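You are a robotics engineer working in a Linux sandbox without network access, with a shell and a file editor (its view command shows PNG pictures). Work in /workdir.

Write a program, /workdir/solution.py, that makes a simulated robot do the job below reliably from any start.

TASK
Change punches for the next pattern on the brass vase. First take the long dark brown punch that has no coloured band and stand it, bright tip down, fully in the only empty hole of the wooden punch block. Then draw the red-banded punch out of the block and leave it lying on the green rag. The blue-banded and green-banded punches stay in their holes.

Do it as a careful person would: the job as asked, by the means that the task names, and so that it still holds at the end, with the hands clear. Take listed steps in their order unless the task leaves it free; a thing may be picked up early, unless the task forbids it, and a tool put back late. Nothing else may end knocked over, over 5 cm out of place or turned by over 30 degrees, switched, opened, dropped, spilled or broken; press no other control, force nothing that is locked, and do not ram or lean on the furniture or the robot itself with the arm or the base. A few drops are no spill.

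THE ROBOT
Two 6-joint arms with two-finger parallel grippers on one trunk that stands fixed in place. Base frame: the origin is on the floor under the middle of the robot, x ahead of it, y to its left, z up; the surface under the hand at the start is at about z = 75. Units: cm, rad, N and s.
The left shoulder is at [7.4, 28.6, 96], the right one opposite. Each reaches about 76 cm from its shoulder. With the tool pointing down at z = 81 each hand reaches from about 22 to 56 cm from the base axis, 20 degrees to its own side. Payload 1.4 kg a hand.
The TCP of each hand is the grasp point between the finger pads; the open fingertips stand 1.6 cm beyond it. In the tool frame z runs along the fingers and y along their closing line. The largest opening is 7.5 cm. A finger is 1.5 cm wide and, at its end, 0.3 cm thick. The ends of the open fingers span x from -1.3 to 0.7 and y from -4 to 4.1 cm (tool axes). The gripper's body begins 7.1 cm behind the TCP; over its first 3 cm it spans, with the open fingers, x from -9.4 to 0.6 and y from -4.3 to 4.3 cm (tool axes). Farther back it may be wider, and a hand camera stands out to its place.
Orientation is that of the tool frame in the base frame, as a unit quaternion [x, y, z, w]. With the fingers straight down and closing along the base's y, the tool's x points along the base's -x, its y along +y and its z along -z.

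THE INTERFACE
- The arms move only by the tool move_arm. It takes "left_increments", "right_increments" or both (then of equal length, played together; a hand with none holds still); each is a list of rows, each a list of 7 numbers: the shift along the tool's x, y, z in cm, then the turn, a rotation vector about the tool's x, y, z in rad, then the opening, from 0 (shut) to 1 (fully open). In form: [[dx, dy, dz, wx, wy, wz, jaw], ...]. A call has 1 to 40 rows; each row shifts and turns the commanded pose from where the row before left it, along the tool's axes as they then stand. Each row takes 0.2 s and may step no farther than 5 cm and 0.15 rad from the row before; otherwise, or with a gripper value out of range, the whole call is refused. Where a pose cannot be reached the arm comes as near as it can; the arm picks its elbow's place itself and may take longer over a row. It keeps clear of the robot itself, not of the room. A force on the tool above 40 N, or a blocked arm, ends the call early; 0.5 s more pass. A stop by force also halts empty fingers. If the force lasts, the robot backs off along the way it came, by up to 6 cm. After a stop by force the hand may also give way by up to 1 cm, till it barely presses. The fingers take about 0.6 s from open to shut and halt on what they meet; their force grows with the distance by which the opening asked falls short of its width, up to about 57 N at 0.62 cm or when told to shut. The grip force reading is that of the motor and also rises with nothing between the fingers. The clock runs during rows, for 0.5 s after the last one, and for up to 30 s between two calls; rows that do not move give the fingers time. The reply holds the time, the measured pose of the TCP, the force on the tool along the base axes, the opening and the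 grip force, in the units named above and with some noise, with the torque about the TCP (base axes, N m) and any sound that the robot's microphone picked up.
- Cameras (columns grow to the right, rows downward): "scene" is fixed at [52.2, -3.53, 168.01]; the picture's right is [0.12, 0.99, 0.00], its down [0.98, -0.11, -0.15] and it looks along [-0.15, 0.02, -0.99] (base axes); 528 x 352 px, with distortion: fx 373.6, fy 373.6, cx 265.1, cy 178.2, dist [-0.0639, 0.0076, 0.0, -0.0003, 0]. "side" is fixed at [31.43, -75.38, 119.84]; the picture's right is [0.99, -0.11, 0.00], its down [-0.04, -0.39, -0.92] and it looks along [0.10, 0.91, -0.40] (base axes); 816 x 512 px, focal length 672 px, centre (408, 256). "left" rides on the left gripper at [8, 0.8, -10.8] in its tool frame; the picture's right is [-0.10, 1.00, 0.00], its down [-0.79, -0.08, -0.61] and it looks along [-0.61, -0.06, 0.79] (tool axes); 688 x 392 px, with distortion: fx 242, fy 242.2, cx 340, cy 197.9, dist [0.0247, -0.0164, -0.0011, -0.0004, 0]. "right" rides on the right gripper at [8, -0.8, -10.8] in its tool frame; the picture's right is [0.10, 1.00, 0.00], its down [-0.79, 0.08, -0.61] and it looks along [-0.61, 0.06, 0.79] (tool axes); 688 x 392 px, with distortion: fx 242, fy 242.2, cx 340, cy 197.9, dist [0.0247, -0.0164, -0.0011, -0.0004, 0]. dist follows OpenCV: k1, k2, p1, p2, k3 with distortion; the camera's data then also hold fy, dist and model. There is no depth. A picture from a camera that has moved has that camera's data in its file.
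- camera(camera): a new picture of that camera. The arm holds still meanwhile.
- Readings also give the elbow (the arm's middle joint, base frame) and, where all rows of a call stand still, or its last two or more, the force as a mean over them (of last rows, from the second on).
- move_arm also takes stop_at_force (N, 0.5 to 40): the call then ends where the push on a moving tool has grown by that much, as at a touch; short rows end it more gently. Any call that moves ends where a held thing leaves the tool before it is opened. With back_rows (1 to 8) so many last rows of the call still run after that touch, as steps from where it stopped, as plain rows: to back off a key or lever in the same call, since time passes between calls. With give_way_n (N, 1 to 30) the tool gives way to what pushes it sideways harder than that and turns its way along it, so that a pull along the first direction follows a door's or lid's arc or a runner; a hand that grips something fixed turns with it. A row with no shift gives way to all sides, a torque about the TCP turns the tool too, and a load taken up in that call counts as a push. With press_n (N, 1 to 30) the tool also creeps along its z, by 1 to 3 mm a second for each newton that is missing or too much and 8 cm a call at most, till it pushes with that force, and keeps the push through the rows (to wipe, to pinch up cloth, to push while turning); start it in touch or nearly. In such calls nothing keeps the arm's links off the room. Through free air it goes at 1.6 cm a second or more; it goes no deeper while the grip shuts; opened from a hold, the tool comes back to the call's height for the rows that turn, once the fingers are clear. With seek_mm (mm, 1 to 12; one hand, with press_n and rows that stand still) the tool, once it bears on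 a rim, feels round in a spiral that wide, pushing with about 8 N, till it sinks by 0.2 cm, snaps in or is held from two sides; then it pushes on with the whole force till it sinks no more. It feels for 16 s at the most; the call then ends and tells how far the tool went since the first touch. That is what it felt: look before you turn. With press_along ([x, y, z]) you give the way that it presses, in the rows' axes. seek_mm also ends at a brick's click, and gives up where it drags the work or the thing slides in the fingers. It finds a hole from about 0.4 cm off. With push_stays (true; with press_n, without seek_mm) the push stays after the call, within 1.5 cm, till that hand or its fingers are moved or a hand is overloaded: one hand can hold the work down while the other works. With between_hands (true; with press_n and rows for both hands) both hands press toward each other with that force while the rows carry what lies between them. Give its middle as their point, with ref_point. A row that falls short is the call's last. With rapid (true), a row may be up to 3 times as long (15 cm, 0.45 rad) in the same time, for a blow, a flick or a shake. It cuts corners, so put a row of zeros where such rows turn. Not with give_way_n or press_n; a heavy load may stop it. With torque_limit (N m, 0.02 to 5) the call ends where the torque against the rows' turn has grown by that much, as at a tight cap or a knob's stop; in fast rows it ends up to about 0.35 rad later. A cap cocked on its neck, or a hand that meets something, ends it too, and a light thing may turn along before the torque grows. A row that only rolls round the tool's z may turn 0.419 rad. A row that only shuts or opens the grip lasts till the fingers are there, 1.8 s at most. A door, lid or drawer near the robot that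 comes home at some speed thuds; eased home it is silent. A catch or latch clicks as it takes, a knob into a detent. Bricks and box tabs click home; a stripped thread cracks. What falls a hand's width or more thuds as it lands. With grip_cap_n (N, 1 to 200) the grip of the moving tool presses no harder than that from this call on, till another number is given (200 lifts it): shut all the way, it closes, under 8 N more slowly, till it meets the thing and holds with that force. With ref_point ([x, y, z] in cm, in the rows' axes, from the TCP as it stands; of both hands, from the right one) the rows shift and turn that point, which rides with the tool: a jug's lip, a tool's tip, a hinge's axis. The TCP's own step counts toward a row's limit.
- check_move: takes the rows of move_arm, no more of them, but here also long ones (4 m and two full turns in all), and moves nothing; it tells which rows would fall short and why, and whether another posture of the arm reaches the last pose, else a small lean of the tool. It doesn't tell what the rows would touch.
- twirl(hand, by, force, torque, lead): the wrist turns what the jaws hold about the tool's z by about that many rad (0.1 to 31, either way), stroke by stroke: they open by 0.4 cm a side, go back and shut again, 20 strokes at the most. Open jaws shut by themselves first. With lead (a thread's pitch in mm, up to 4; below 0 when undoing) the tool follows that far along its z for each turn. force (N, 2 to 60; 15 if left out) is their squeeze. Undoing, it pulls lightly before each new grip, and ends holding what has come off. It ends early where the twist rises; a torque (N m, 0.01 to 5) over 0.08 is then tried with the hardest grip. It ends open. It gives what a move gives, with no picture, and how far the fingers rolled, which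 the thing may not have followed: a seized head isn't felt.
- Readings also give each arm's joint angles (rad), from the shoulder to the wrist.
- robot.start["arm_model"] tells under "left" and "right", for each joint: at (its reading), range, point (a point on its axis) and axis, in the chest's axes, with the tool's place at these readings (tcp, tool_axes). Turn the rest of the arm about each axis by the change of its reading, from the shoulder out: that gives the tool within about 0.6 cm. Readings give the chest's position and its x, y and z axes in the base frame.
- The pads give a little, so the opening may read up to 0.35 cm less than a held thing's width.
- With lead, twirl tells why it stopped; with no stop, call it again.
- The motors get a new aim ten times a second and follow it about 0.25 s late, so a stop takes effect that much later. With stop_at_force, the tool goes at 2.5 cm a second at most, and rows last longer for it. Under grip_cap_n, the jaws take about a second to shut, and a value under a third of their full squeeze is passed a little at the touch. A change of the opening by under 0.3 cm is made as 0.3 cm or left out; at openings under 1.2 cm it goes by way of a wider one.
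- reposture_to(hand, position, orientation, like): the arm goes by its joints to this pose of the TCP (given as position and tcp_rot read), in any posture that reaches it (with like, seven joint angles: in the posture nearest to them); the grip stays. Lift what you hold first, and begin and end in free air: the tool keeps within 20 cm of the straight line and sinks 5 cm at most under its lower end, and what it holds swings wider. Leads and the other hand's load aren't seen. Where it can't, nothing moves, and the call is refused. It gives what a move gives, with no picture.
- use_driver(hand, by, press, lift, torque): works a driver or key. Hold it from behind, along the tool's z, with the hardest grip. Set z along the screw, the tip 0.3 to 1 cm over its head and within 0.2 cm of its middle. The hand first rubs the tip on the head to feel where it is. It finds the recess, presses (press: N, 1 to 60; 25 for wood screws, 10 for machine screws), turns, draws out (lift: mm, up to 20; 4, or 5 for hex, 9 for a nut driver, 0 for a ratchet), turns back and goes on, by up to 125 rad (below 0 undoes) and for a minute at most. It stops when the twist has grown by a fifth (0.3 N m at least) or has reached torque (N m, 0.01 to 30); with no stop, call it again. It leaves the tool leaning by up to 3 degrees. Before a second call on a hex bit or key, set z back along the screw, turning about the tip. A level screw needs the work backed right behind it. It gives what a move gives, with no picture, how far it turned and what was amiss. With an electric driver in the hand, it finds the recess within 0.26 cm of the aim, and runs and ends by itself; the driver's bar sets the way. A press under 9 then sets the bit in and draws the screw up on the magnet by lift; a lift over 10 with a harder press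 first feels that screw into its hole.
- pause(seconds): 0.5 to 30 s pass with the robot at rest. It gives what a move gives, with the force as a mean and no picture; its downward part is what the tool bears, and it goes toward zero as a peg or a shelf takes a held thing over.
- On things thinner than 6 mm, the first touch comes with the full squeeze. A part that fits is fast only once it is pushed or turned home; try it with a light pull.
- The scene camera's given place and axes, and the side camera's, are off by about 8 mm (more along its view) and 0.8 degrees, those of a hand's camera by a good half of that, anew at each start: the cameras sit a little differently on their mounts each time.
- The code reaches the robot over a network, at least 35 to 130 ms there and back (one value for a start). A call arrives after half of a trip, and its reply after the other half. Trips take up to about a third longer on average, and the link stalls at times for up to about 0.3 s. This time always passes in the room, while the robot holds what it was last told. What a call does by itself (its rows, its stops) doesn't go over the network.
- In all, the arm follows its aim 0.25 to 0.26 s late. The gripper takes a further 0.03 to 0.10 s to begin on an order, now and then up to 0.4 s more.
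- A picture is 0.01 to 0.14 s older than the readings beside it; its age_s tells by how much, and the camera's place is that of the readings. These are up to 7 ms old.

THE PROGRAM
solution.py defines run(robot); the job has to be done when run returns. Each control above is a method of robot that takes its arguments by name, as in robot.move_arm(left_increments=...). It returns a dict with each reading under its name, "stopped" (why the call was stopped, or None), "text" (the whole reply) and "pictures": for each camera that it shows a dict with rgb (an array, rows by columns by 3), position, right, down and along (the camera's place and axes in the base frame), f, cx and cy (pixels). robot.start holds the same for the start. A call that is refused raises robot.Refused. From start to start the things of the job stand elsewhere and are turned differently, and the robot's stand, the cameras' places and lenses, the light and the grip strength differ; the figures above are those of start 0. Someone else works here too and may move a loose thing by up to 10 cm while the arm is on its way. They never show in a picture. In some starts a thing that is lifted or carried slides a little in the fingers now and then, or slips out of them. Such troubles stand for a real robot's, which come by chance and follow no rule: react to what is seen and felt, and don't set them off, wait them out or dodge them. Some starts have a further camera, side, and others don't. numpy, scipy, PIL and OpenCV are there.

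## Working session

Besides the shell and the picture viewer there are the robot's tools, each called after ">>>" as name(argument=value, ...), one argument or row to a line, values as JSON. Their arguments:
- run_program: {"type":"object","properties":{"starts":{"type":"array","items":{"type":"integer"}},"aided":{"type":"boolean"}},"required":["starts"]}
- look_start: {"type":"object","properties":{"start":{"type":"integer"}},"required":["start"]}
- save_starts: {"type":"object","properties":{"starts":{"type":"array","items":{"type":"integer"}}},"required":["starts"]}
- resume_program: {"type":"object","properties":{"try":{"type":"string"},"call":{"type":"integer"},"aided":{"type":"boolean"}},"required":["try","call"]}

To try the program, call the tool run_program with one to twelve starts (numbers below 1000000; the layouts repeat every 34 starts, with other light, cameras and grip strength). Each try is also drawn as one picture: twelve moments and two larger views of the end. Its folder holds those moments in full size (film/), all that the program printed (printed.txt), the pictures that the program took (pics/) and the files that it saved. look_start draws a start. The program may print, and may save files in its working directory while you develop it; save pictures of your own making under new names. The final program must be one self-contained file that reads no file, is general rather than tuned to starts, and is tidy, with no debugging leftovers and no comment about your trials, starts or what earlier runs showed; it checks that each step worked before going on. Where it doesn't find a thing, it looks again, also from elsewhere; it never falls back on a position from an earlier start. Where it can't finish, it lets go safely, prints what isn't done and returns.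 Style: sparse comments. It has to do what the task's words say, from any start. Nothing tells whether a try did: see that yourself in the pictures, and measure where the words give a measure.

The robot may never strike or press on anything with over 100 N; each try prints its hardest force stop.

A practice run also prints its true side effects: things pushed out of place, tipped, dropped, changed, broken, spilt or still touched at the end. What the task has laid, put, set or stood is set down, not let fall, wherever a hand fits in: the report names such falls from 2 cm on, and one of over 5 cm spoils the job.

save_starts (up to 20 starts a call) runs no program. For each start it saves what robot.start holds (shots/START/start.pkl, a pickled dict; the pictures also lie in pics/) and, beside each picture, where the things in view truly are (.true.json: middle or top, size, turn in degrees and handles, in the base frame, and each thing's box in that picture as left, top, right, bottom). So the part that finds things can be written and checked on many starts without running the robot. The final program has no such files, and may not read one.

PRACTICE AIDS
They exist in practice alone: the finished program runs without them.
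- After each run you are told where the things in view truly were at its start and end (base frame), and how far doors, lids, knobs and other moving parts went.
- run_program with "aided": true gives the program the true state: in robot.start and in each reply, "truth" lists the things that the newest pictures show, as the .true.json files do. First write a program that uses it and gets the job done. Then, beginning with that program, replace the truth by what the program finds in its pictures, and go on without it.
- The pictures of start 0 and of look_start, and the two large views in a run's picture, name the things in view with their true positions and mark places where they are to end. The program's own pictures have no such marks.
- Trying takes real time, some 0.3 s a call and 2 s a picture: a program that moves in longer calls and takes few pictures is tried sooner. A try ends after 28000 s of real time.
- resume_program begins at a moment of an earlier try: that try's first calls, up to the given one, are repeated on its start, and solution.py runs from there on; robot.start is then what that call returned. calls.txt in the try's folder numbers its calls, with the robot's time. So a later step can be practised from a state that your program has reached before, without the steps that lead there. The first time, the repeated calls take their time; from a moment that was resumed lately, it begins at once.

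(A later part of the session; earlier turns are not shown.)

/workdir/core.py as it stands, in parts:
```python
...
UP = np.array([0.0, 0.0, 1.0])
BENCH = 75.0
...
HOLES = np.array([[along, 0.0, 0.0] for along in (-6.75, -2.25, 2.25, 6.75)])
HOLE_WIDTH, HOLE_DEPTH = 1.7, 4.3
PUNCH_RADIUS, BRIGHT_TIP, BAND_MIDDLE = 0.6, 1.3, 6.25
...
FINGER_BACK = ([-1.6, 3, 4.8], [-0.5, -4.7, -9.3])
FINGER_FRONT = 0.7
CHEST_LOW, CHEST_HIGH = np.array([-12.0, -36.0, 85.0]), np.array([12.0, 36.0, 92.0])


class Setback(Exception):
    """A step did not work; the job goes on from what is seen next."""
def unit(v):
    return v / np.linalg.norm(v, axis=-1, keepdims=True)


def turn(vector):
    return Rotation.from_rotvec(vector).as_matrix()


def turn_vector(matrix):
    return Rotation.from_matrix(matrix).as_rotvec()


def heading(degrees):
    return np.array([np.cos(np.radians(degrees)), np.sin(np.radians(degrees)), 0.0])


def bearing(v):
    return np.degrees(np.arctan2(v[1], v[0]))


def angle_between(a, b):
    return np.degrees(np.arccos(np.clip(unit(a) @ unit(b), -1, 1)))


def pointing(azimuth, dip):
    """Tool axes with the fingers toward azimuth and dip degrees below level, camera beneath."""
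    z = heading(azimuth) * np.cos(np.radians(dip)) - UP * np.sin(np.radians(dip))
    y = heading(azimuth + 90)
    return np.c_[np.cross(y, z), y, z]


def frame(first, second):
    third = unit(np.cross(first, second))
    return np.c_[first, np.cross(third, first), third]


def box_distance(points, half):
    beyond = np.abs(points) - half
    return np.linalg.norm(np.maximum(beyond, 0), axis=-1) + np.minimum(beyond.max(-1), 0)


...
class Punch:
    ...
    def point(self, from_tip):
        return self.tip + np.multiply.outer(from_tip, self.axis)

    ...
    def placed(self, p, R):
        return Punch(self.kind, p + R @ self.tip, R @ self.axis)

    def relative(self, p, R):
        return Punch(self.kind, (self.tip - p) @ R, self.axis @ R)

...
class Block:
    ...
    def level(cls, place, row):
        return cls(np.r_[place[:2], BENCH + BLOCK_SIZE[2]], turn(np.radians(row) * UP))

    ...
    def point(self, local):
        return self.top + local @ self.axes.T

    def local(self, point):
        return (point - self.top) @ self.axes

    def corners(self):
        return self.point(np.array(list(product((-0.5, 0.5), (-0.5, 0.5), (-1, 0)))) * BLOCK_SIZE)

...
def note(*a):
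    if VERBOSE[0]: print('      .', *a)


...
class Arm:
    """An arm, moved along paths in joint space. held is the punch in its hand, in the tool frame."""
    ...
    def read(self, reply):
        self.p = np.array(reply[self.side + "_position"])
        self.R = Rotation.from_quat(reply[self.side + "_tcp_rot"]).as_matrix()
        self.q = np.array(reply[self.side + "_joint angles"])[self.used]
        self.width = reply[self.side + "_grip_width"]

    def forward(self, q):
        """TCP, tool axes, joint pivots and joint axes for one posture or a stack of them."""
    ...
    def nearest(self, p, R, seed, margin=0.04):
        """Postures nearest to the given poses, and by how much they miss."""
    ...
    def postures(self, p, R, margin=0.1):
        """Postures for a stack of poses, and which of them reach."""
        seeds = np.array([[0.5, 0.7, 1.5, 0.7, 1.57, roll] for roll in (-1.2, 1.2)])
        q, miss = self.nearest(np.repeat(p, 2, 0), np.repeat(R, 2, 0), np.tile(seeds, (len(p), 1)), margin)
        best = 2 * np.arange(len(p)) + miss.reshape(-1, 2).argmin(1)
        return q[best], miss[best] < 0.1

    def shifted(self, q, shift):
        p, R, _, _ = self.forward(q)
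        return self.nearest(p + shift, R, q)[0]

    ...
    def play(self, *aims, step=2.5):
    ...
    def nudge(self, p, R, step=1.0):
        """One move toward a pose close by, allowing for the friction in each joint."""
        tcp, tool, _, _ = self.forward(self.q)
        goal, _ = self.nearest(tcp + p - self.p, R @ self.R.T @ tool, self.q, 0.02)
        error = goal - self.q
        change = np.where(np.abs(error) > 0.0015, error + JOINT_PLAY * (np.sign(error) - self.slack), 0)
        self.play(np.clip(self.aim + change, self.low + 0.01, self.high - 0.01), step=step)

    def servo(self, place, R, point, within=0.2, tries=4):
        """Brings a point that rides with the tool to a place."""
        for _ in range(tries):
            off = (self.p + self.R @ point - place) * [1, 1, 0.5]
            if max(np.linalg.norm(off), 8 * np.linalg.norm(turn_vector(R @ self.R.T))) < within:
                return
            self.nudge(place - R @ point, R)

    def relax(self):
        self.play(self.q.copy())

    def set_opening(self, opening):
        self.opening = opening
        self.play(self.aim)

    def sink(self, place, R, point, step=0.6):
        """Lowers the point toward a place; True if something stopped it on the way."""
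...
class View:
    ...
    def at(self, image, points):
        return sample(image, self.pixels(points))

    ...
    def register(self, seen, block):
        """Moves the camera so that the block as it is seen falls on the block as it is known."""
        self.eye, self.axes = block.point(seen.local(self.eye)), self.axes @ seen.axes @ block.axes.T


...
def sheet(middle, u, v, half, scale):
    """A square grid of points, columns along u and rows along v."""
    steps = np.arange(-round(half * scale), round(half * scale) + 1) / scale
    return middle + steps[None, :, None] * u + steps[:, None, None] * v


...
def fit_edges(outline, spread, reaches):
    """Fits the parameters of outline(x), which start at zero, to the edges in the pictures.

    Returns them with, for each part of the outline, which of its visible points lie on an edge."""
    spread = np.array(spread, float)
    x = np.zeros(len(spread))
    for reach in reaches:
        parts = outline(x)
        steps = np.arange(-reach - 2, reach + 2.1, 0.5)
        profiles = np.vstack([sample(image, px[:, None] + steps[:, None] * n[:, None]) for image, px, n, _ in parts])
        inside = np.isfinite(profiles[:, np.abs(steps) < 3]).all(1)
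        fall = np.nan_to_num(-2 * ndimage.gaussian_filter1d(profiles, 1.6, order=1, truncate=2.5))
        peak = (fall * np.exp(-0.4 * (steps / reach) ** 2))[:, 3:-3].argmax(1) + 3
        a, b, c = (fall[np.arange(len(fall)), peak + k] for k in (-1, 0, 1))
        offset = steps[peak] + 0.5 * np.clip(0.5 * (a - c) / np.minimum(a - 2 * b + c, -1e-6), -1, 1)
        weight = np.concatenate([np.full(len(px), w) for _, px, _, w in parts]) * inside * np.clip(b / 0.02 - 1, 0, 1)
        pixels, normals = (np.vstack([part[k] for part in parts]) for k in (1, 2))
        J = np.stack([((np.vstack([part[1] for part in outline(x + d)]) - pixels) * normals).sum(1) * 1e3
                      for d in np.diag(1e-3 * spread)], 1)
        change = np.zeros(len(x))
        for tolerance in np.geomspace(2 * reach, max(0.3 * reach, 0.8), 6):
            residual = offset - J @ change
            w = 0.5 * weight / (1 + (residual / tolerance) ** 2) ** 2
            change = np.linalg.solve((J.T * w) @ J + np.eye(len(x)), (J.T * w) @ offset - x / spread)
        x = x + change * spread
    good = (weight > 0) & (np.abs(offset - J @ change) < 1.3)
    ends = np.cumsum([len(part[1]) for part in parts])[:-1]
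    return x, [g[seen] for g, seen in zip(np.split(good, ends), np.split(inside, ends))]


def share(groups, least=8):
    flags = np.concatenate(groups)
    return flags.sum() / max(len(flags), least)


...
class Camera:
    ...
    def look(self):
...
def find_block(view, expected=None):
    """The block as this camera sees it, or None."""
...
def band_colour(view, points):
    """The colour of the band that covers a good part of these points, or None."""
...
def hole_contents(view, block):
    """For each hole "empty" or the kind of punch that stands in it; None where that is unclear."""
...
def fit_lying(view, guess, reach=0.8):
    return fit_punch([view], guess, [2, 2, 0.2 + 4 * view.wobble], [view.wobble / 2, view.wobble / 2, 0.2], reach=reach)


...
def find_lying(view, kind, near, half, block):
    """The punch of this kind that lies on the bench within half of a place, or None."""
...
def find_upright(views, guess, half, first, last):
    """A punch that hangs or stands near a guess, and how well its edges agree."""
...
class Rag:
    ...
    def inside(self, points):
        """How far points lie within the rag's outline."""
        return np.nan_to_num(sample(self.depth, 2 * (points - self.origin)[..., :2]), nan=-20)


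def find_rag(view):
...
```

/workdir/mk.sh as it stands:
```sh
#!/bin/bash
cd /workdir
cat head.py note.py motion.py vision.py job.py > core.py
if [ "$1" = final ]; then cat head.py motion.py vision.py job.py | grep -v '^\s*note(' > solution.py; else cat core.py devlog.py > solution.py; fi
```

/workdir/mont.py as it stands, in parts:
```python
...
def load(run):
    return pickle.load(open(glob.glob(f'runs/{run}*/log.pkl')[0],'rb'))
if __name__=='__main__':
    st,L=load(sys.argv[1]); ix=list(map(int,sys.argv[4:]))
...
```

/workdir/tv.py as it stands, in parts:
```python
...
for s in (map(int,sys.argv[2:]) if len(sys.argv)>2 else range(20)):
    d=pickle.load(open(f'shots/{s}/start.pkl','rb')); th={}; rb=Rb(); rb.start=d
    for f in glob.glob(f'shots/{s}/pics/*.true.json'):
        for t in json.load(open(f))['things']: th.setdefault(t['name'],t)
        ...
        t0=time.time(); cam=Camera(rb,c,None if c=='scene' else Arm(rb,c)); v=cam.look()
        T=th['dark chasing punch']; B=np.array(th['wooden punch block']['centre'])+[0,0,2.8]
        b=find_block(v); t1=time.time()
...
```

```bash
cd /workdir && cat > job.py <<'EOF'


Grasp = namedtuple("Grasp", "flip lean along opening")
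PINCH = np.array([0.0, 0.0, 1.0])
# With the tip on the camera's side and the hand leaning, the wrist can bring the punch upright.
STANDING_GRASPS = [Grasp(180, *rest) for rest in product((18, 13, 24), (9.3, 8.4, 10.3, 11.2), (3.8, 2.6))]
PLAIN_GRASPS = [Grasp(*all_four) for all_four in product((0, 180), (0, 12, -12, 24, -24),
                                                         (7, 5.5, 8.5, 4.2, 10, 11), (3.8, 2.6))]
PARKING = {"left": ([26, 42, 100], 20), "right": ([26, -45, 100], -20)}
SEARCH_SPOTS = [(38, -14), (56, -16), (40, 12), (42, -36), (58, 6), (42, 32)]


def grasp_pose(punch, grasp):
    """Where the pinch point of the fingers goes, and the tool axes."""
    return punch.point(grasp.along), pointing(bearing(-punch.axis) + grasp.flip, 90 + grasp.lean)


def level_axes(held, azimuth, roll=0.0):
    """Tool axes that hold the punch level from above, its tip toward azimuth."""
    axis = -heading(azimuth)
    side = turn(np.radians(roll) * axis) @ heading(azimuth + 90)
    both = (frame(axis, sign * side) @ frame(held.axis, [0, 1, 0]).T for sign in (-1, 1))
    return min(both, key=lambda R: R[2, 2])


def upright_axes(held, azimuth):
    """Tool axes that hold the punch tip down, the fingers toward azimuth and the camera beneath."""
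    return frame(UP, heading(azimuth + 90)) @ frame(held.axis, [0, 1, 0]).T


class Job:
    def __init__(self, robot):
        self.left, self.right = Arm(robot, "left"), Arm(robot, "right")
        self.cameras = {arm: Camera(robot, arm.side, arm) for arm in (self.left, self.right)}
        self.scene = Camera(robot, "scene")
        self.block = self.rag = self.overview = self.last_place = None
        self.contents = [None] * len(HOLES)
        self.stood = self.laid = False

    # Moving without touching anything

    def clearance(self, arm, q, opening, held=None, floor=-np.inf, but=None):
        """The least gap to the known things, for a stack of postures; but is a hole to leave out."""
        other = self.left if arm is self.right else self.right
        things = [other.balls(other.q[None], other.width, other.held)[0]]
        balls = arm.balls(q, opening, held)
        centres = balls[..., :3]
        gaps = [centres[..., 2] - floor,
                box_distance(centres - (CHEST_LOW + CHEST_HIGH) / 2, (CHEST_HIGH - CHEST_LOW) / 2)]
        if self.block:
            gaps.append(self.block.distance(centres))
            things += [self.block.seated(kind, hole).balls(1.0)[4:] for hole, kind in enumerate(self.contents)
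                       if kind != "empty" and hole != but]
        things = np.vstack(things)
        gaps.append([(cdist(some, things[:, :3]) - things[:, 3]).min(1) for some in centres])
        return (np.min(gaps, 0) - balls[..., 3]).min(1)

    def rate(self, arm, poses, point, shifts, opening, held=None, floor=-np.inf, but=None):
        """The clearance of each pose (place, axes) over all shifts; -inf where the arm cannot reach."""
        places, R = (np.array(column) for column in zip(*poses))
        gaps = np.full(len(R), np.inf)
        for shift in shifts:
            open_ = np.flatnonzero(gaps > -np.inf)
            if len(open_):
                q, reached = arm.postures((places + shift - R @ point)[open_], R[open_])
                gaps[open_] = np.where(reached, np.minimum(gaps[open_], self.clearance(arm, q, opening, held, floor, but)),
                                       -np.inf)
        return gaps

    def travel(self, arm, p, R):
        """Goes to a pose, or as near as the arm gets, by the shortest way that keeps clear."""
        goal = arm.postures(np.array([p], float), R[None])[0][0]
        if np.abs(goal - arm.q).max() < 0.03:
            return
        floor = BENCH + (3 if self.block else 13)
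        lifts = np.outer([4, 9, 15], UP)
        ups, downs = ([[]] + [[q] for q in arm.shifted(end, lifts)] for end in (arm.q, goal))
        routes = [up + down + [goal] for up, down in product(ups, downs)]
        for route in routes[:]:
            middle = ((route[-2] if len(route) > 1 else goal) + route[0] * (len(route) > 1) + arm.q * (len(route) == 1)) / 2
            routes += [[route[0], via] + route[1:] for via in arm.shifted(middle, np.array([[0, 0, 8], [-8, 0, 8]]))
                       if len(route) == 3]
        best, best_room = None, -1.5
        for route, path in sorted(((route, arm.path(arm.q, route, 2)) for route in routes), key=lambda way: len(way[1])):
            gaps = self.clearance(arm, path, max(arm.opening, arm.width), arm.held, floor)
            gone = np.arange(len(path))
            room = (gaps - np.minimum(3, np.minimum(gaps[0] + 0.4 * gone, gaps[-1] + 0.4 * gone[::-1]))).min()
            if room > best_room:
                best, best_room = route, room
            if room > -0.3:
                break
        note("route", best and len(best), round(best_room, 2))
        if best is None:
            raise Setback(f"there is no clear way for the {arm.side} arm")
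        arm.play(*best, step=2 if arm.held else 3)

    def park(self, *arms):
        for arm in arms:
            place, azimuth = PARKING[arm.side]
            self.travel(arm, place, pointing(azimuth, 80))

    # Looking

    def watch(self, arm, target, azimuths, elevations=(35, 45, 55, 65)):
        """A view of a target from the first of these directions that the hand can take."""
        poses = [(target - distance * pointing(azimuth, elevation)[:, 2], pointing(azimuth, elevation + 16))
                 for azimuth, elevation, distance in product(azimuths, elevations, (27, 32))]
        if not arm.held:
            arm.opening = 5.5
        free = np.flatnonzero(self.rate(arm, poses, CAMERA_PLACE, [0.0], arm.opening, arm.held, BENCH + 5) > 2.5)
        if not len(free):
            return None
        place, R = poses[free[0]]
        self.travel(arm, place - R @ CAMERA_PLACE, R)
        return self.cameras[arm].look()

    def views(self, hint):
        """The overview, then ever more views from the hands: of the hint, then of all the bench."""
        yield self.overview
        for x, y in ([] if hint is None else [hint[:2]]) + SEARCH_SPOTS:
            arm, idle = (self.left, self.right) if y > 5 else (self.right, self.left)
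            self.park(idle)
            ahead = bearing(np.array([x, y]) - arm.pivots[0, :2])
            view = self.watch(arm, np.array([x, y, BENCH]), ahead + np.array([0, -30, 30]), (60, 70, 50, 40))
            if view:
                yield view

    def see_block(self, azimuths, target):
        """A view of the block from the left hand, with the camera registered to the block, or None."""
        view = self.watch(self.left, target, azimuths)
        seen = view and find_block(view, self.block)
        if not seen:
            return None
        # The hand's angles read a few degrees wrong; the block, which stands level, shows by how much.
        row = self.block.row if abs(seen.row - self.block.row) < 10 else seen.row
        found = Block.level(self.left.p + Block.level(seen.top, row).axes @ -seen.local(self.left.p), row)
        note("left sees block", found.top, round(seen.row, 1), "raw", seen.top, "tilt", seen.axes[:2, 2] * 57)
        if np.linalg.norm(found.corners() - self.block.corners(), axis=1).max() > self.block_doubt:
            self.block = found
        self.block_doubt = 2.0
        view.register(seen, self.block)
        return view

    def take_overview(self):
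        self.park(self.right, self.left)
        self.overview = self.scene.look()
        self.rag = find_rag(self.overview)

    def survey(self):
        """Finds the block and what stands in it."""
        self.take_overview()
        for view in self.views(self.block and self.block.top):
            seen = find_block(view, self.block)
            if seen:
                break
        else:
            raise Setback("the block is not to be seen")
        self.block, self.block_doubt = Block.level(seen.top, seen.row), 0.0
        note("scene block", seen.top, seen.row)
        if view is not self.overview:
            self.park(self.right)
        for swing in (0, -20, 15, -40):
            close = self.see_block(self.block.row - 85 + swing + np.array([0, -15, -30, -45]), self.block.top)
            contents = hole_contents(close, self.block) if close else [None]
            if None not in contents:
                break
        else:
            raise Setback("the holes of the block are not clear to see")
        self.contents = contents
        offset = (self.block.top - seen.top) * [1, 1, 0]
        if view is self.overview and np.linalg.norm(offset) < 3.5:
            self.scene.shift += offset
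            self.overview.eye += offset
            self.rag = find_rag(self.overview)
        self.stood = "dark" in contents and self.stands_home(close, contents.index("dark"))
        self.park(self.left)

    def stands_home(self, view, hole):
        seated = self.block.seated("dark", hole)
        punch, quality = find_upright([view], seated, 1.2, HOLE_DEPTH + 0.7, seated.length - 0.6)
        note("stands", punch.tip - seated.tip, punch.axis, quality)
        return quality < 0.5 or punch.tip[2] < seated.tip[2] + 1.0

    def locate(self, kind):
        """A punch that lies on the bench, and the view that shows it."""
        for view in self.views(self.last_place):
            punch = find_lying(view, kind, np.array([48, -5, BENCH]), 40, self.block)
            if punch:
                note("located", punch.middle, bearing(-punch.axis))
                return punch, view
        raise Setback(f"the {kind} punch is not to be seen")

    def locate_rag(self):
        parts = []
        for view in self.views(self.rag and self.rag.points.mean(0)):
            parts += filter(None, [find_rag(view)])
            if parts and (parts[-1].whole or parts[-1].depth.max() > 3.5):
                break
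        if not parts:
            raise Setback("the rag is not to be seen")
        self.rag = max(parts, key=lambda rag: rag.depth.max())

    # Picking up and laying down

    def rate_grasps(self, punch, grasps):
        gaps = np.zeros(len(grasps))
        for opening in {grasp.opening for grasp in grasps}:
            these = [i for i, grasp in enumerate(grasps) if grasp.opening == opening]
            gaps[these] = self.rate(self.right, [grasp_pose(punch, grasps[i]) for i in these], PINCH, [0.0, 3 * UP], opening)
        if self.rag:
            gaps = np.minimum(gaps, [max(-self.rag.inside(punch.point(np.array([grasp.along])))[0] - grasp.opening / 2, 0.2)
                                     for grasp in grasps])
        return gaps

    def choose_grasp(self, punch):
        for grasps, least in [(STANDING_GRASPS, 1.0)] * (punch.kind == "dark") + [(PLAIN_GRASPS, -0.5)]:
            gaps = self.rate_grasps(punch, grasps)
            strain = np.abs(np.array(grasps) - grasps[0]) @ [0, 0.03, 0.25, 0.4]
            best = np.argmax(np.where(gaps > least, np.minimum(gaps, 2.5) - strain, -np.inf))
            if gaps[best] > least:
                note("grasp", grasps[best], round(gaps[best], 2))
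                return grasps[best]
        raise Setback(f"there is no room to grasp the {punch.kind} punch")

    def grip(self, punch, place):
        """Shuts the fingers on a punch whose point at place lies between the pads."""
        arm = self.right
        opening = arm.opening
        arm.set_opening(0)
        if not 0.85 < arm.width < 1.7:
            arm.set_opening(opening)
            raise Setback(f"the fingers missed the {punch.kind} punch")
        arm.relax()
        axis = punch.axis @ arm.R * [1, 0, 1]
        arm.held = Punch(punch.kind, place - (arm.p + arm.R @ place - punch.tip) @ punch.axis * unit(axis), axis)

    def pick(self, punch):
        arm, camera = self.right, self.cameras[self.right]
        self.park(self.left)
        self.last_place = punch.middle
        grasp = self.choose_grasp(punch)
        for _ in range(4):
            place, R = grasp_pose(punch, grasp)
            arm.opening = 3.8
            self.travel(arm, place + 8.5 * UP - R @ PINCH, R)
            punch = find_lying(camera.look(), punch.kind, punch.middle, 12, self.block)
            if not punch:
                raise Setback("the punch is no longer where it was")
            note("close look", punch.middle, bearing(-punch.axis))
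            grasp = self.choose_grasp(punch)
            new_place, new_R = grasp_pose(punch, grasp)
            if np.linalg.norm(new_place - place) < 3 and np.linalg.norm(turn_vector(new_R @ R.T)) < 0.3:
                break
        else:
            raise Setback("the punch does not stay in one place")
        arm.opening = grasp.opening
        arm.servo(new_place + 3 * UP, new_R, PINCH, 0.4, 2)
        seen, quality = fit_lying(camera.look(), punch, 1.2)
        note("low look", seen.middle, bearing(-seen.axis), quality)
        if quality < 0.55:
            raise Setback("the punch is no longer where it was")
        punch = Punch(punch.kind, np.r_[seen.tip[:2], punch.tip[2]], seen.axis * [1, 1, 0])
        place, R = grasp_pose(punch, grasp)
        arm.servo(place + 2 * UP, R, PINCH, 0.25, 2)
        arm.sink(place - 2 * UP, R, PINCH)
        self.grip(punch, PINCH)
        arm.nudge(arm.p + 3 * UP, R)

    def set_down(self, place, R, check=None):
        """Lays the held punch with its middle over a place."""
        arm, middle = self.right, self.right.held.middle
        self.travel(arm, place + 7 * UP - R @ middle, R)
        if check:
            check()
        arm.servo(place + 3 * UP, R, middle, 0.5, 2)
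        if not arm.sink(place - 3 * UP, R, middle):
            raise Setback("there is nothing under the punch")
        self.last_place = place
        self.release()

    def release(self):
        arm = self.right
        arm.held = None
        arm.set_opening(2.9)
        arm.nudge(arm.p - 6 * arm.R[:, 2], arm.R)

    def lay_aside(self):
        """Lays the held punch on the bare bench so that it can be grasped for standing."""
        arm, held = self.right, self.right.held
        here = held.placed(arm.p, arm.R).middle
        # Nearer to the robot than the block stands, the bench may end.
        spots = [np.array([x, y, BENCH + PUNCH_RADIUS]) for x, y in product(self.block.top[0] + np.arange(-6, 7, 3),
                                                                             self.block.top[1] + np.arange(-36, -12, 3))]
        options = [Punch(held.kind, spot + heading(azimuth) * held.length / 2, -heading(azimuth))
                   for spot, azimuth in product(spots, (90, 105, 120, 135, 270, 285, 300, 315))]
        rag = [-self.rag.inside(punch.balls()[:, :3]).max() if self.rag else 9 for punch in options]
        poses = [(punch.middle, level_axes(held, bearing(-punch.axis))) for punch in options]
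        gaps = np.minimum.reduce([
            rag, self.rate(arm, poses, held.middle, [0.0, 3 * UP], 2.9, held),
            self.rate(arm, [grasp_pose(punch, STANDING_GRASPS[0]) for punch in options], PINCH, [0.0, 5 * UP], 3.8)])
        gaps[[not (rag[i] > 0) for i in range(len(rag))]] = -np.inf
        turns = [min(angle_between(punch.axis, heading(azimuth)) for azimuth in (110, 290)) for punch in options]
        best = np.argmax(np.minimum(gaps, 5) - 0.06 * np.linalg.norm([place - here for place, _ in poses], axis=1)
                         - 0.03 * np.array(turns))
        note("lay aside", options[best].middle, bearing(-options[best].axis), gaps[best])
        if gaps[best] < 1:
            raise Setback("there is no room to lay the punch down")
        self.set_down(*poses[best])

    def lay_on_rag(self):
        arm, held = self.right, self.right.held
        if not self.rag:
            self.take_overview()
        if not (self.rag and self.rag.depth.max() > 3.5):
            self.locate_rag()
        spots = self.rag.points[::5] * [1, 1, 0] + (BENCH + 1.5) * UP
        along = np.linspace(-0.5, 0.5, 9)[:, None] * held.length
        options = sorted(((min(depth, 3.0), spot.tolist(), azimuth) for azimuth in range(0, 360, 10) for spot, depth in
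                          zip(spots, self.rag.inside(spots[:, None] + along * heading(azimuth)).min(1))), reverse=True)[:160]
        options = list(product(options, (0, -12, 12, -24, 24)))
        poses = [(np.array(spot), level_axes(held, azimuth, roll)) for (_, spot, azimuth), roll in options]
        gaps = self.rate(arm, poses, held.middle, [-UP, 4 * UP], 2.9, held)
        scores = [depth - 0.03 * abs(roll) + 0.2 * self.rag.inside(np.array([spot]))[0] for (depth, spot, _), roll in options]
        best = np.argmax(np.where(gaps > 1, scores, -np.inf))
        note("lay on rag", options[best], gaps[best])
        if gaps[best] <= 1:
            raise Setback("the rag is out of reach")
        place, R = poses[best]

        def check():
            view, axis = self.cameras[arm].look(), R @ held.axis
            beneath = place + along[:, None] * axis + np.array([-2.2, -1.6, 1.6, 2.2])[:, None] * np.cross(UP, axis)
            red = view.at(view.red, beneath)
            note("rag beneath", np.mean(red[np.isfinite(red)] < -0.08), np.isfinite(red).mean())
            if share([red[np.isfinite(red)] < -0.08]) < 0.6:
                self.rag = None
                raise Setback("the rag is no longer where it was")

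        self.set_down(place, R, check)

    # Standing a punch in the block and drawing one out

    def insertion_axes(self):
        """Tool axes with which the held punch can go into the empty hole, or None."""
        arm, hole = self.right, self.contents.index("empty")
        swings = np.arange(-100, 21, 5)
        poses = [(self.block.seated("dark", hole).tip, upright_axes(arm.held, self.block.row + swing)) for swing in swings]
        gaps = self.rate(arm, poses, arm.held.tip, [0.0, 12 * UP], 2.9, floor=BENCH)
        best = np.argmax(np.minimum(gaps, 2) - 0.02 * np.abs(swings + 25))
        note("insertion", swings[best], round(gaps[best], 2))
        return poses[best][1] if gaps[best] > 0.8 and poses[best][1][2, 2] > -0.65 else None

    def measure_held(self, hole):
        """Learns from two views how the held punch hangs; returns how far its tip was from the belief."""
        arm, views = self.right, []
        azimuths = self.block.row - np.array([85, 95, 75, 105, 115, 125])
        for _ in range(2):
            views.append(self.see_block(azimuths, hole))
            if not views[-1]:
                raise Setback("the block is not to be seen")
            azimuths = bearing(hole - views[0].eye) - np.array([60, 52, 45, 38, 90])
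        if self.block.distance(hole) > 0.1 or np.abs(self.block.point(HOLES) - hole).sum(1).min() > 0.1:
            raise Setback("the block has been moved")
        guess = arm.held.placed(arm.p, arm.R)
        punch, quality = find_upright(views, guess, 3, 1.7, (arm.p - guess.tip) @ guess.axis - 1.2)
        note("held", punch.tip - guess.tip, "off hole", punch.tip - hole, punch.axis * 57, round(quality, 2))
        if quality < 0.5:
            raise Setback("the held punch is not clear to see")
        arm.held = punch.relative(arm.p, arm.R)
        return np.linalg.norm((punch.tip - guess.tip) * [1, 1, 0.5])

    def insert(self, R):
        arm, index = self.right, self.contents.index("empty")
        hole = self.block.point(HOLES[index])
        self.park(self.left)
        self.travel(arm, hole + 9 * UP - R @ arm.held.tip, R)
        block = self.block
        if not self.see_block(block.row - np.array([85, 100, 115, 130]), hole) or self.block is not block:
            self.relocate_block()
            raise Setback("the block has been moved")
        arm.servo(hole + 3.5 * UP - unit(R[:, 2] * [1, 1, 0]), R, arm.held.tip, 0.5, 2)
        for attempt in range(5):
            surprise = self.measure_held(hole)
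            R = turn(np.cross(arm.R @ arm.held.axis, UP)) @ arm.R
            arm.servo(hole + 1.2 * UP, R, arm.held.tip, 0.2, 3)
            if attempt and surprise < 0.45:
                break
        for _ in range(2):
            arm.sink(hole - (HOLE_DEPTH + 1.5) * UP, R, arm.held.tip)
            depth = (hole - arm.p - arm.R @ arm.held.tip)[2]
            note("depth", depth)
            if not 1 < depth < HOLE_DEPTH - 0.7:
                break
        if depth < HOLE_DEPTH - 1.5:
            self.lift(depth + 3)
            raise Setback("the punch did not go into the hole")
        self.contents[index] = "dark"
        self.release()

    def relocate_block(self):
        self.take_overview()
        seen = find_block(self.overview, self.block)
        if seen:
            self.block = Block.level(seen.top, seen.row)

    def lift(self, height):
        arm = self.right
        p, R = arm.p, arm.R
        for rise in np.linspace(0, height, int(height / 1.6) + 2)[1:]:
            arm.nudge(p + rise * UP, R)

    def draw(self, index):
        arm, camera = self.right, self.cameras[self.right]
        punch, pads = self.block.seated(self.contents[index], index), np.array([0.0, 0.0, 0.3])
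        along = punch.length - 2.5
        options = list(product(np.arange(-130, -19, 5), (16, 22, 28)))
        poses = [(punch.point(along), pointing(self.block.row + swing, dip)) for swing, dip in options]
        gaps = self.rate(arm, poses, pads, [0.0, 7 * UP], 3.0, floor=BENCH, but=index)
        best = np.argmax(np.minimum(gaps, 1.5) - np.abs(np.array(options) - [-85, 16]) @ [0.01, 0.05])
        note("draw", options[best], gaps[best])
        if gaps[best] < 0:
            raise Setback(f"there is no room to grasp the {punch.kind} punch")
        R = poses[best][1]
        arm.opening = 3.0
        self.travel(arm, punch.point(along) - R @ pads - 6.5 * R[:, 2], R)
        for short in (3.0, 0.0, 0.0):
            view = camera.look()
            seen, quality = find_upright([view], punch, 2.2, HOLE_DEPTH + 0.7, punch.length - 1.1)
            colour = band_colour(view, sheet(seen.point(BAND_MIDDLE), R[:, 1], UP, 1.0, 6))
            off = (seen.point(along) - punch.point(along)) @ R[:, 1]
            note("standing", round(off, 2), seen.axis * 57, quality, colour)
            if quality < 0.5 or (colour or "dark") != punch.kind:
                arm.nudge(arm.p - 5 * arm.R[:, 2], arm.R)
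                raise Setback(f"the {punch.kind} punch is not where it was")
            punch = Punch(punch.kind, punch.tip + off * R[:, 1], punch.axis)
            arm.servo(punch.point(along) - short * R[:, 2], R, pads, 0.25, 2)
        self.grip(punch, pads)
        self.lift(HOLE_DEPTH + 2.5)
        self.contents[index] = "empty"

    # The job

    def next_step(self):
        held = self.right.held
        if held and held.kind == "red":
            self.lay_on_rag()
        elif held:
            R = self.insertion_axes()
            self.lay_aside() if R is None else self.insert(R)
        else:
            self.survey()
            if "dark" not in self.contents:
                if "empty" not in self.contents:
                    raise Setback("no hole is empty")
                self.pick(self.locate("dark")[0])
            elif not self.stood:
                self.draw(self.contents.index("dark"))
            elif "red" in self.contents:
                self.draw(self.contents.index("red"))
            else:
                punch, view = self.locate("red")
                rag = find_rag(view)
                depths = rag.inside(punch.balls()[:, :3]) if rag else [-np.inf]
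                note("on rag", depths)
                self.laid = np.percentile(depths, 25) > -0.5
                if not self.laid:
                    self.pick(punch)


def run(robot):
    job = Job(robot)
    setbacks = 0
    for _ in range(40):
        try:
            job.next_step()
        except Setback as why:
            print(f"Setback: {why}.")
            setbacks += 1
        if job.laid or setbacks > 4:
            break
    job.park(job.right, job.left)
    print("Done" if job.laid else "NOT DONE")
EOF
python3 - <<'EOF'
s=open('/workdir/head.py').read()
s=s.replace("FINGER_FRONT = 0.7\n","FINGER_FRONT = 0.7\nCAMERA_PLACE = np.array([8.0, 0.0, -10.8])\n")
open('/workdir/head.py','w').write(s)
s=open('/workdir/motion.py').read()
s=s.replace("return self.nearest(p + shift, R, q)[0]","return self.nearest(p + shifts, R, q)[0]").replace("def shifted(self, q, shift):","def shifted(self, q, shifts):")
open('/workdir/motion.py','w').write(s)
EOF
./mk.sh
cat > tp.py <<'EOF'
# dry run of the planner with ideal motion and true places
from core import *
import core,pickle,json,glob,time,sys
np.set_printoptions(precision=2,suppress=True,linewidth=200)
class Rb: pass
def ideal(self,*aims,step=2.5):
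    self.q=aims[-1].copy(); self.aim=self.q.copy(); self.p,self.R,_,_=self.forward(self.q); self.width=self.opening or 1.2
Arm.play=ideal
Arm.sink=lambda s,place,R,point,step=0:(s.nudge(np.r_[place[:2],75.6]-R@point,R),True)[1]
def setup(s):
    d=pickle.load(open(f'shots/{s}/start.pkl','rb')); th={}; rb=Rb(); rb.start=d; rb.camera=lambda camera:{'pictures':d['pictures']}
    for f in glob.glob(f'shots/{s}/pics/*.true.json'):
        for t in json.load(open(f))['things']: th.setdefault(t['name'],t)
    J=Job(rb); J.park(J.right,J.left); J.block=Block.level(np.array(th['wooden punch block']['centre']),90); J.contents=['empty','green','blue','red']
    J.rag=find_rag(J.scene.look()); return J,th
def dry(J,punch):
    A=J.right
    for k in range(3):
        g=J.choose_grasp(punch); place,R=grasp_pose(punch,g); A.opening=3.8
        J.travel(A,place+8.5*UP-R@PINCH,R); A.nudge(place-R@PINCH,R); J.grip(punch,PINCH); A.nudge(A.p+3*UP,R)
        R=J.insertion_axes()
        if R is not None: break
        got=[]; J.release=lambda:(got.append(A.held.placed(A.p,A.R)),Job.release(J)); J.lay_aside(); punch=got[0]
    hole=J.block.point(HOLES[0]); J.travel(A,hole+9*UP-R@A.held.tip,R)
    for h,az in((9,[5,-10,-25,-40]),(3.5,[5,-5,15,-15,-25,-35]),(1.2,[-55,-47,-40,-33,-85]),(1.2,[5,-5,15,-15,-25,-35])):
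        A.nudge(hole+h*UP-R@A.held.tip,R); ok=J.watch(J.left,hole,az); note('watch',ok and (round(bearing(J.left.R[:,2])),round(np.degrees(np.arcsin(-J.left.R[2,2])))-16))
    A.nudge(hole-4.3*UP-R@A.held.tip,R); J.contents[0]='dark'; Job.release(J); J.park(A,J.left)
    core.find_upright=lambda v,p,*a:(p,1); core.band_colour=lambda *a:'red'
    J.draw(3); J.set_down=lambda place,R,check=None:Job.set_down(J,place,R); J.lay_on_rag(); J.park(A)
if __name__=='__main__':
  for s in map(int,sys.argv[1:]):
    out=[]; core.note=note=lambda *a:out.append(a)
    J,th=setup(s); T=th['dark chasing punch']; t0=time.time()
    try: dry(J,Punch('dark',np.array(T['centre'])+6.25*heading(T['yaw']),-heading(T['yaw'])))
    except Setback as e: out.append(('FAIL',e))
    print(s,T['centre'][:2],T['yaw'],f'{time.time()-t0:.0f}s routes',[(o[1],float(o[2])) for o in out if o[0]=='route' and o[2]<-.3])
    print('    ','; '.join(' '.join(str(tuple(map(float,x))) if isinstance(x,Grasp) else f'{x:.1f}' if isinstance(x,float) else str(x) for x in o) for o in out if o[0] not in('route','standing')).replace('np.float64','').replace('np.int64',''))
EOF
python3 tp.py 0 1 2 3
```

```text
0 [38.5, -20.0] -128.0 1s routes []
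     grasp (180.0, 18.0, 9.3, 3.8) 3.4; insertion -25 2.5; watch (-25, 35); watch (-25, 35); watch (-55, 35); watch (-15, 35); draw ((-90), 16) 1.5; lay on rag ((3.0, [60.0, -17.0, 76.5], 80), 0) 15.5
1 [33.2, -13.0] -27.0 1s routes []
     grasp (180.0, 18.0, 9.3, 3.8) 5.8; insertion -25 2.5; watch (-25, 35); watch (-25, 35); watch (-55, 35); watch (-15, 35); draw ((-90), 16) 1.5; lay on rag ((3.0, [56.0, -15.5, 76.5], 80), 0) 15.5
2 [46.1, -12.8] 78.0 1s routes []
     grasp (180.0, 18.0, 9.3, 3.8) 9.1; insertion -25 2.5; watch (-25, 35); watch (-25, 35); watch (-55, 35); watch (-15, 35); draw ((-90), 16) 1.5; lay on rag ((3.0, [61.5, -16.5, 76.5], 80), 0) 16.5
3 [37.2, -24.4] -21.0 2s routes []
     grasp (0.0, 0.0, 7.0, 3.8) 14.2; insertion -100 -inf; lay aside [ 39.  -23.   75.6] 105.0 11.7; grasp (180.0, 18.0, 9.3, 3.8) 14.3; insertion -25 2.5; watch (-25, 35); watch (-25, 35); watch (-55, 35); watch (-15, 35); draw ((-90), 16) 1.5; lay on rag ((3.0, [61.5, -16.0, 76.5], 80), 0) 16.2
```

```bash
cd /workdir && cat > tq.py <<'EOF'
from tp import *
core.note=lambda *a:0
for s in (0,14,3):
  J,th=setup(s); A=J.right; hole=J.block.point(HOLES[0]); print(s,hole)
  A.held=Punch('dark',PINCH+9.3*np.array([np.cos(.31),0,np.sin(.31)]),-np.array([np.cos(.31),0,np.sin(.31)])); A.opening=0
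  for az,h in((65,3.5),(65,1.2),(80,3.5),(90,3.5)):
    R=upright_axes(A.held,az); q,ok=A.postures((hole+h*UP-R@A.held.tip)[None],R[None]); A.play(q[0]); print(' right',az,h,ok,q[0])
    for el,d in((35,27),(35,32),(25,27),(50,30)):
        azs=[15,5,-5,-15,-25,-55,-65]
        print('   ',el,d,J.rate(J.left,[(hole-d*pointing(a,el)[:,2],pointing(a,el+16)) for a in azs],CAMERA_PLACE,[0.],5.5,None,BENCH+5))
EOF
python3 tq.py | head -44
```

```text
0 [45.    0.25 80.5 ]
 right 65 3.5 [ True] [ 0.46  0.29  2.18 -0.52  0.94 -0.24]
    35 27 [-2.33 -2.46 -1.83 -0.87  0.24  3.24  3.  ]
    35 32 [0.81 0.85 1.39 2.26 3.31 6.69 6.31]
    25 27 [-0.59 -0.08  0.81  1.93  3.15  3.33  2.23]
    50 30 [-2.31 -2.27 -2.63 -1.93 -1.08 -0.04  0.39]
 right 65 1.2 [ True] [ 0.46  0.36  2.21 -0.61  0.94 -0.24]
    35 27 [-1.99 -1.9  -2.52 -1.47 -0.35  2.87  3.  ]
    35 32 [1.87 1.9  2.33 3.07 4.   7.15 6.31]
    25 27 [-0.06  0.14  0.94  1.83  2.88  3.33  2.23]
    50 30 [-1.88 -2.03 -1.91 -1.04 -0.39  1.54  1.96]
 right 80 3.5 [ True] [ 0.39  0.38  2.01 -0.28  0.64 -0.45]
    35 27 [-2.18 -1.39 -0.32  0.81  1.78  3.66  3.  ]
    35 32 [1.06 1.79 2.77 3.87 5.   7.46 6.31]
    25 27 [0.34 1.34 2.53 3.77 5.01 3.33 2.23]
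    50 30 [-2.25 -2.42 -1.39 -0.75 -0.44  0.63  1.12]
 right 90 3.5 [ True] [ 0.36  0.47  1.83  0.01  0.47 -0.68]
    35 27 [-1.39 -0.32  0.81  1.78  2.75  3.66  3.  ]
    35 32 [1.79 2.77 3.87 5.   6.14 7.46 6.31]
    25 27 [1.34 2.53 3.77 5.01 6.23 3.33 2.23]
    50 30 [-2.42 -1.39 -0.75 -0.44 -0.21  1.12  1.62]
14 [50.    5.25 80.5 ]
 right 65 3.5 [ True] [ 0.52  0.51  1.87 -0.43  0.99 -0.21]
    35 27 [-2.33 -2.46 -1.83 -0.87  0.24  3.24  3.  ]
    35 32 [0.81 0.85 1.39 2.26 3.31 6.69 6.31]
    25 27 [-0.59 -0.08  0.81  1.93  3.15  3.33  2.23]
    50 30 [-2.31 -2.27 -2.63 -1.93 -1.08 -0.04  0.39]
 right 65 1.2 [ True] [ 0.52  0.56  1.9  -0.51  0.99 -0.21]
    35 27 [-1.99 -1.9  -2.52 -1.47 -0.35  2.87  3.  ]
    35 32 [1.87 1.9  2.33 3.07 4.   7.15 6.31]
    25 27 [-0.06  0.14  0.94  1.83  2.88  3.33  2.23]
    50 30 [-1.88 -2.03 -1.91 -1.04 -0.39  1.54  1.96]
 right 80 3.5 [ True] [ 0.45  0.6   1.68 -0.21  0.69 -0.4 ]
    35 27 [-2.18 -1.39 -0.32  0.81  1.78  3.66  3.  ]
    35 32 [1.06 1.79 2.77 3.87 5.   7.46 6.31]
    25 27 [0.34 1.34 2.53 3.77 5.01 3.33 2.23]
    50 30 [-2.25 -2.42 -1.39 -0.75 -0.44  0.63  1.12]
 right 90 3.5 [ True] [ 0.42  0.69  1.48  0.06  0.52 -0.6 ]
    35 27 [-1.39 -0.32  0.81  1.78  2.75  3.66  3.  ]
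    35 32 [1.79 2.77 3.87 5.   6.14 7.46 6.31]
    25 27 [1.34 2.53 3.77 5.01 6.23 3.33 2.23]
    50 30 [-2.42 -1.39 -0.75 -0.44 -0.21  1.12  1.62]
3 [45.    0.25 80.5 ]
 right 65 3.5 [ True] [ 0.46  0.29  2.18 -0.52  0.94 -0.24]
```

```bash
cd /workdir && python3 - <<'EOF'
s=open('job.py').read()
s=s.replace("elevations=(35, 45, 55, 65)","elevations=(31, 40, 50, 62)").replace("product(azimuths, elevations, (27, 32))","product(azimuths, elevations, (27, 30, 33, 37))")
s=s.replace("np.abs(swings + 25))","np.abs(swings + 10))")
s=s.replace("""        azimuths = self.block.row - np.array([85, 95, 75, 105, 115, 125])
        for _ in range(2):
            views.append(self.see_block(azimuths, hole))
            if not views[-1]:
                raise Setback("the block is not to be seen")
            azimuths = bearing(hole - views[0].eye) - np.array([60, 52, 45, 38, 90])
""","""        for swings in ((143, 150, 135, 157), (88, 98, 108, 78)):
            views.append(self.see_block(self.block.row - np.array(swings), hole))
            if not views[-1]:
                raise Setback("the block is not to be seen")
""")
s=s.replace("block.row - np.array([85, 100, 115, 130])","block.row - np.array([143, 130, 115, 100])")
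open('job.py','w').write(s)
s=open('tp.py').read()
s=s.replace("((9,[5,-10,-25,-40]),(3.5,[5,-5,15,-15,-25,-35]),(1.2,[-55,-47,-40,-33,-85]),(1.2,[5,-5,15,-15,-25,-35]))","((9,[-53,-40,-25,-10]),(3.5,[-53,-60,-45,-67]),(3.5,[2,-8,-18,12]),(1.2,[2,-8,-18,12]),(1.2,[-53,-60,-45,-67]))")
s=s.replace("-16))","-16,round(np.linalg.norm(J.left.p+J.left.R@CAMERA_PLACE-hole))))")
open('tp.py','w').write(s)
EOF
./mk.sh; python3 tp.py $(seq 0 19) | sed 's/watch //g; s/insertion -100 -inf; //'
```

```text
0 [38.5, -20.0] -128.0 2s routes []
     grasp (180.0, 18.0, 9.3, 3.8) 3.4; insertion -10 2.9; (-53, 31, 27); (-53, 31, 27); (2, 31, 33); (2, 31, 33); (-53, 31, 27); draw ((-90), 16) 1.5; lay on rag ((3.0, [60.0, -17.0, 76.5], 80), 0) 15.5
1 [33.2, -13.0] -27.0 1s routes []
     grasp (180.0, 18.0, 9.3, 3.8) 5.8; insertion -10 2.9; (-53, 31, 27); (-53, 31, 27); (2, 31, 33); (2, 31, 33); (-53, 31, 27); draw ((-90), 16) 1.5; lay on rag ((3.0, [56.0, -15.5, 76.5], 80), 0) 15.5
2 [46.1, -12.8] 78.0 1s routes []
     grasp (180.0, 18.0, 9.3, 3.8) 9.1; insertion -10 2.9; (-53, 31, 27); (-53, 31, 27); (2, 31, 33); (2, 31, 33); (-53, 31, 27); draw ((-90), 16) 1.5; lay on rag ((3.0, [61.5, -16.5, 76.5], 80), 0) 16.5
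3 [37.2, -24.4] -21.0 2s routes []
     grasp (0.0, 0.0, 7.0, 3.8) 14.2; lay aside [ 39.  -23.   75.6] 105.0 11.7; grasp (180.0, 18.0, 9.3, 3.8) 14.3; insertion -10 2.9; (-53, 31, 27); (-53, 31, 27); (2, 31, 33); (2, 31, 33); (-53, 31, 27); draw ((-90), 16) 1.5; lay on rag ((3.0, [61.5, -16.0, 76.5], 80), 0) 16.2
4 [39.3, -0.9] -42.0 1s routes []
     grasp (180.0, 18.0, 9.3, 3.8) 8.0; insertion -10 2.9; (-53, 31, 27); (-53, 31, 27); (2, 31, 33); (2, 31, 33); (-53, 31, 27); draw ((-90), 16) 1.5; lay on rag ((3.0, [66.0, -13.5, 76.5], 80), 12) 17.2
5 [43.3, -11.5] -113.0 2s routes []
     grasp (180.0, -24.0, 7.0, 3.8) 3.5; lay aside [ 39.  -14.   75.6] 105.0 5.1; grasp (180.0, 18.0, 9.3, 3.8) 13.2; insertion -10 2.9; (-53, 31, 27); (-53, 31, 27); (2, 31, 33); (2, 31, 33); (-53, 31, 27); draw ((-90), 16) 1.5; lay on rag ((3.0, [61.0, -18.0, 76.5], 80), 0) 16.9
6 [43.1, -11.3] 47.0 2s routes []
     grasp (0.0, -12.0, 7.0, 3.8) 2.7; lay aside [ 44.  -14.   75.6] 105.0 5.1; grasp (180.0, 18.0, 9.3, 3.8) 13.1; insertion -10 2.9; (-53, 31, 27); (-53, 31, 27); (2, 31, 33); (2, 31, 33); (-53, 31, 27); draw ((-90), 16) 1.5; lay on rag ((3.0, [67.5, -18.0, 76.5], 70), 12) 18.0
7 [35.2, -18.2] 78.0 1s routes []
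     grasp (180.0, 18.0, 9.3, 3.8) 12.5; insertion -10 2.9; (-53, 31, 27); (-53, 31, 27); (2, 31, 33); (2, 31, 33); (-53, 31, 27); draw ((-90), 16) 1.5; lay on rag ((3.0, [57.0, -22.0, 76.5], 80), 0) 17.2
8 [46.0, -25.5] 102.0 1s routes []
     grasp (180.0, 18.0, 9.3, 3.8) 8.1; insertion -10 2.9; (-53, 31, 27); (-53, 31, 27); (2, 31, 33); (2, 31, 33); (-53, 31, 27); draw ((-90), 16) 1.5; lay on rag ((3.0, [60.5, -17.5, 76.5], 70), 0) 17.1
9 [31.5, -4.7] 179.0 2s routes []
     grasp (180.0, -24.0, 5.5, 3.8) 2.7; lay aside [ 34.  -14.   75.6] 120.0 6.2; grasp (180.0, 18.0, 9.3, 3.8) 12.1; insertion -10 2.9; (-53, 31, 27); (-53, 31, 27); (2, 31, 33); (2, 31, 33); (-53, 31, 27); draw ((-90), 16) 1.5; lay on rag ((3.0, [55.5, -16.0, 76.5], 80), 0) 15.4
10 [37.7, -22.8] -57.0 1s routes []
     grasp (180.0, 18.0, 9.3, 3.8) 8.9; insertion -10 2.9; (-53, 31, 27); (-53, 31, 27); (2, 31, 33); (2, 31, 33); (-53, 31, 27); draw ((-90), 16) 1.5; lay on rag ((3.0, [63.0, -15.0, 76.5], 80), 12) 16.5
11 [48.9, -22.4] 147.0 2s routes []
     grasp (180.0, 0.0, 7.0, 3.8) 5.6; insertion 0 -2.8; lay aside [ 48.  -22.   75.6] 105.0 7.0; grasp (180.0, 18.0, 9.3, 3.8) 6.2; insertion -10 2.9; (-53, 31, 27); (-53, 31, 27); (2, 31, 33); (2, 31, 33); (-53, 31, 27); draw ((-90), 16) 1.5; lay on rag (((2.9996823534619788), [62.0, -23.5, 76.5], 70), 0) 18.9
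12 [44.0, -7.5] 42.0 2s routes []
     grasp (0.0, -12.0, 7.0, 3.8) 3.5; lay aside [ 45.  -12.   75.6] 105.0 7.5; grasp (180.0, 18.0, 9.3, 3.8) 7.2; insertion -10 2.9; (-53, 31, 27); (-53, 31, 27); (2, 31, 33); (2, 31, 33); (-53, 31, 27); draw ((-90), 16) 1.5; lay on rag ((3.0, [60.5, -10.5, 76.5], 80), 0) 15.1
13 [50.4, -9.1] -62.0 2s routes []
     grasp (0.0, 0.0, 7.0, 3.8) 2.7; lay aside [ 45.  -17.   75.6] 105.0 5.7; grasp (180.0, 18.0, 9.3, 3.8) 6.3; insertion -10 2.9; (-53, 31, 27); (-53, 31, 27); (2, 31, 33); (2, 31, 33); (-53, 31, 27); draw ((-90), 16) 1.5; lay on rag ((3.0, [59.5, -18.0, 76.5], 80), 0) 15.8
14 [48.1, -18.0] 114.0 1s routes []
     grasp (180.0, 18.0, 9.3, 3.8) 9.4; insertion -10 2.9; (-53, 31, 27); (-53, 31, 27); (2, 31, 33); (2, 31, 33); (-53, 31, 27); draw ((-90), 16) 1.5; lay on rag ((3.0, [65.5, -11.5, 76.5], 80), 12) 15.6
15 [50.4, -8.6] 56.0 2s routes []
     grasp (0.0, 0.0, 7.0, 3.8) 2.4; lay aside [47.  -9.  75.6] 105.0 5.9; grasp (180.0, 18.0, 9.3, 3.8) 11.2; insertion -10 2.9; (-53, 31, 27); (-53, 31, 27); (2, 31, 33); (2, 31, 33); (-53, 31, 27); draw ((-90), 16) 1.5; lay on rag ((3.0, [66.0, -14.0, 76.5], 80), 12) 17.6
16 [28.4, -14.9] 146.0 1s routes []
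     grasp (180.0, 18.0, 9.3, 3.8) 12.2; insertion -10 2.9; (-53, 31, 27); (-53, 31, 27); (2, 31, 33); (2, 31, 33); (-53, 31, 27); draw ((-90), 16) 1.5; lay on rag ((3.0, [55.0, -17.5, 76.5], 70), 0) 16.6
17 [50.4, -9.2] 8.0 2s routes []
     grasp (0.0, 0.0, 7.0, 3.8) 2.9; lay aside [ 50.  -14.   75.6] 105.0 5.7; grasp (180.0, 18.0, 9.3, 3.8) 7.5; insertion -10 2.9; (-53, 31, 27); (-53, 31, 27); (2, 31, 33); (2, 31, 33); (-53, 31, 27); draw ((-90), 16) 1.5; lay on rag ((3.0, [65.5, -17.0, 76.5], 80), 12) 15.9
18 [35.8, -21.1] 36.0 2s routes []
     grasp (0.0, 0.0, 7.0, 3.8) 5.9; lay aside [ 37.  -22.   75.6] 105.0 5.9; grasp (180.0, 18.0, 9.3, 3.8) 11.6; insertion -10 2.9; (-53, 31, 27); (-53, 31, 27); (2, 31, 33); (2, 31, 33); (-53, 31, 27); draw ((-90), 16) 1.5; lay on rag ((3.0, [57.0, -21.5, 76.5], 80), 0) 16.9
19 [42.8, -9.2] -4.0 2s routes []
     grasp (0.0, 0.0, 7.0, 3.8) 3.2; lay aside [ 42.  -17.   75.6] 105.0 5.8; grasp (180.0, 18.0, 9.3, 3.8) 10.7; insertion -10 2.9; (-53, 31, 27); (-53, 31, 27); (2, 31, 33); (2, 31, 33); (-53, 31, 27); draw ((-90), 16) 1.5; lay on rag ((3.0, [61.5, -15.5, 76.5], 80), 0) 15.9
```

```bash
cd /workdir && cat > devlog.py <<'EOF'

import pickle as _pk, sys as _sys, builtins as _b
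np.set_printoptions(precision=2, suppress=True, linewidth=250)
_T = []
def _log(*a):
    _T.append(' '.join(f'{x:.2f}' if isinstance(x, float) else str(x) for x in a).replace('np.float64', '').replace('np.int64', ''))
def note(*a): _log('      .', *a)
def print(*a): _log('!!!', *a); _b.print(*a)
class Recorder:
    def __init__(s, robot):
        s.r = robot; s.start = robot.start; s.Refused = robot.Refused; s.calls = []; s.n = 0
        s.truth = {t['name']: t for t in robot.start.get('truth', [])}
    def __getattr__(s, name):
        def call(**k):
            r = getattr(s.r, name)(**k)
            for t in r.get('truth', []): s.truth[t['name']] = t
            f = _sys._getframe(1); st = []
            while f and len(st) < 6 and f.f_code.co_name not in ('run', '<module>', 'next_step'):
                st.append(f.f_code.co_name); f = f.f_back
            s.calls.append((name, k, r, st))
            i = len(s.calls)
            if name == 'move_arm':
                a = 'left' if 'left_increments' in k else 'right'
                odd = [l for l in r['text'].split('\n') if not l.startswith(('left_', 'right_', 'chest', 't:', 'truth')) and 'joints allow' not in l]
                _log(f"   #{i} {a[0]} {'<'.join(st[1:5])} n={len(k[a+'_increments'])} t={r['t']} {r[a+'_position']} F{r[a+'_force']} w={r[a+'_grip_width']}", *['ODD ' + o[:250] for o in odd])
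            elif name == 'camera':
                _log(f"   #{i} camera {k['camera']} {'<'.join(st[1:4])}", *[f"{n[:4]}{s.truth[n]['centre']} {s.truth[n]['yaw']:.0f} {s.truth[n]['tilt']}" for n in ('dark chasing punch', 'red-banded punch', 'wooden punch block') if any(t['name'] == n for t in r.get('truth', []))])
            return r
        return call
_run = run
def run(robot):
    rec = Recorder(robot)
    try: _run(rec)
    finally:
        _pk.dump((robot.start, rec.calls), open('log.pkl', 'wb')); open('trace.txt', 'w').write('\n'.join(_T) + '\n')
EOF
./mk.sh
```

```text
(no output)
```

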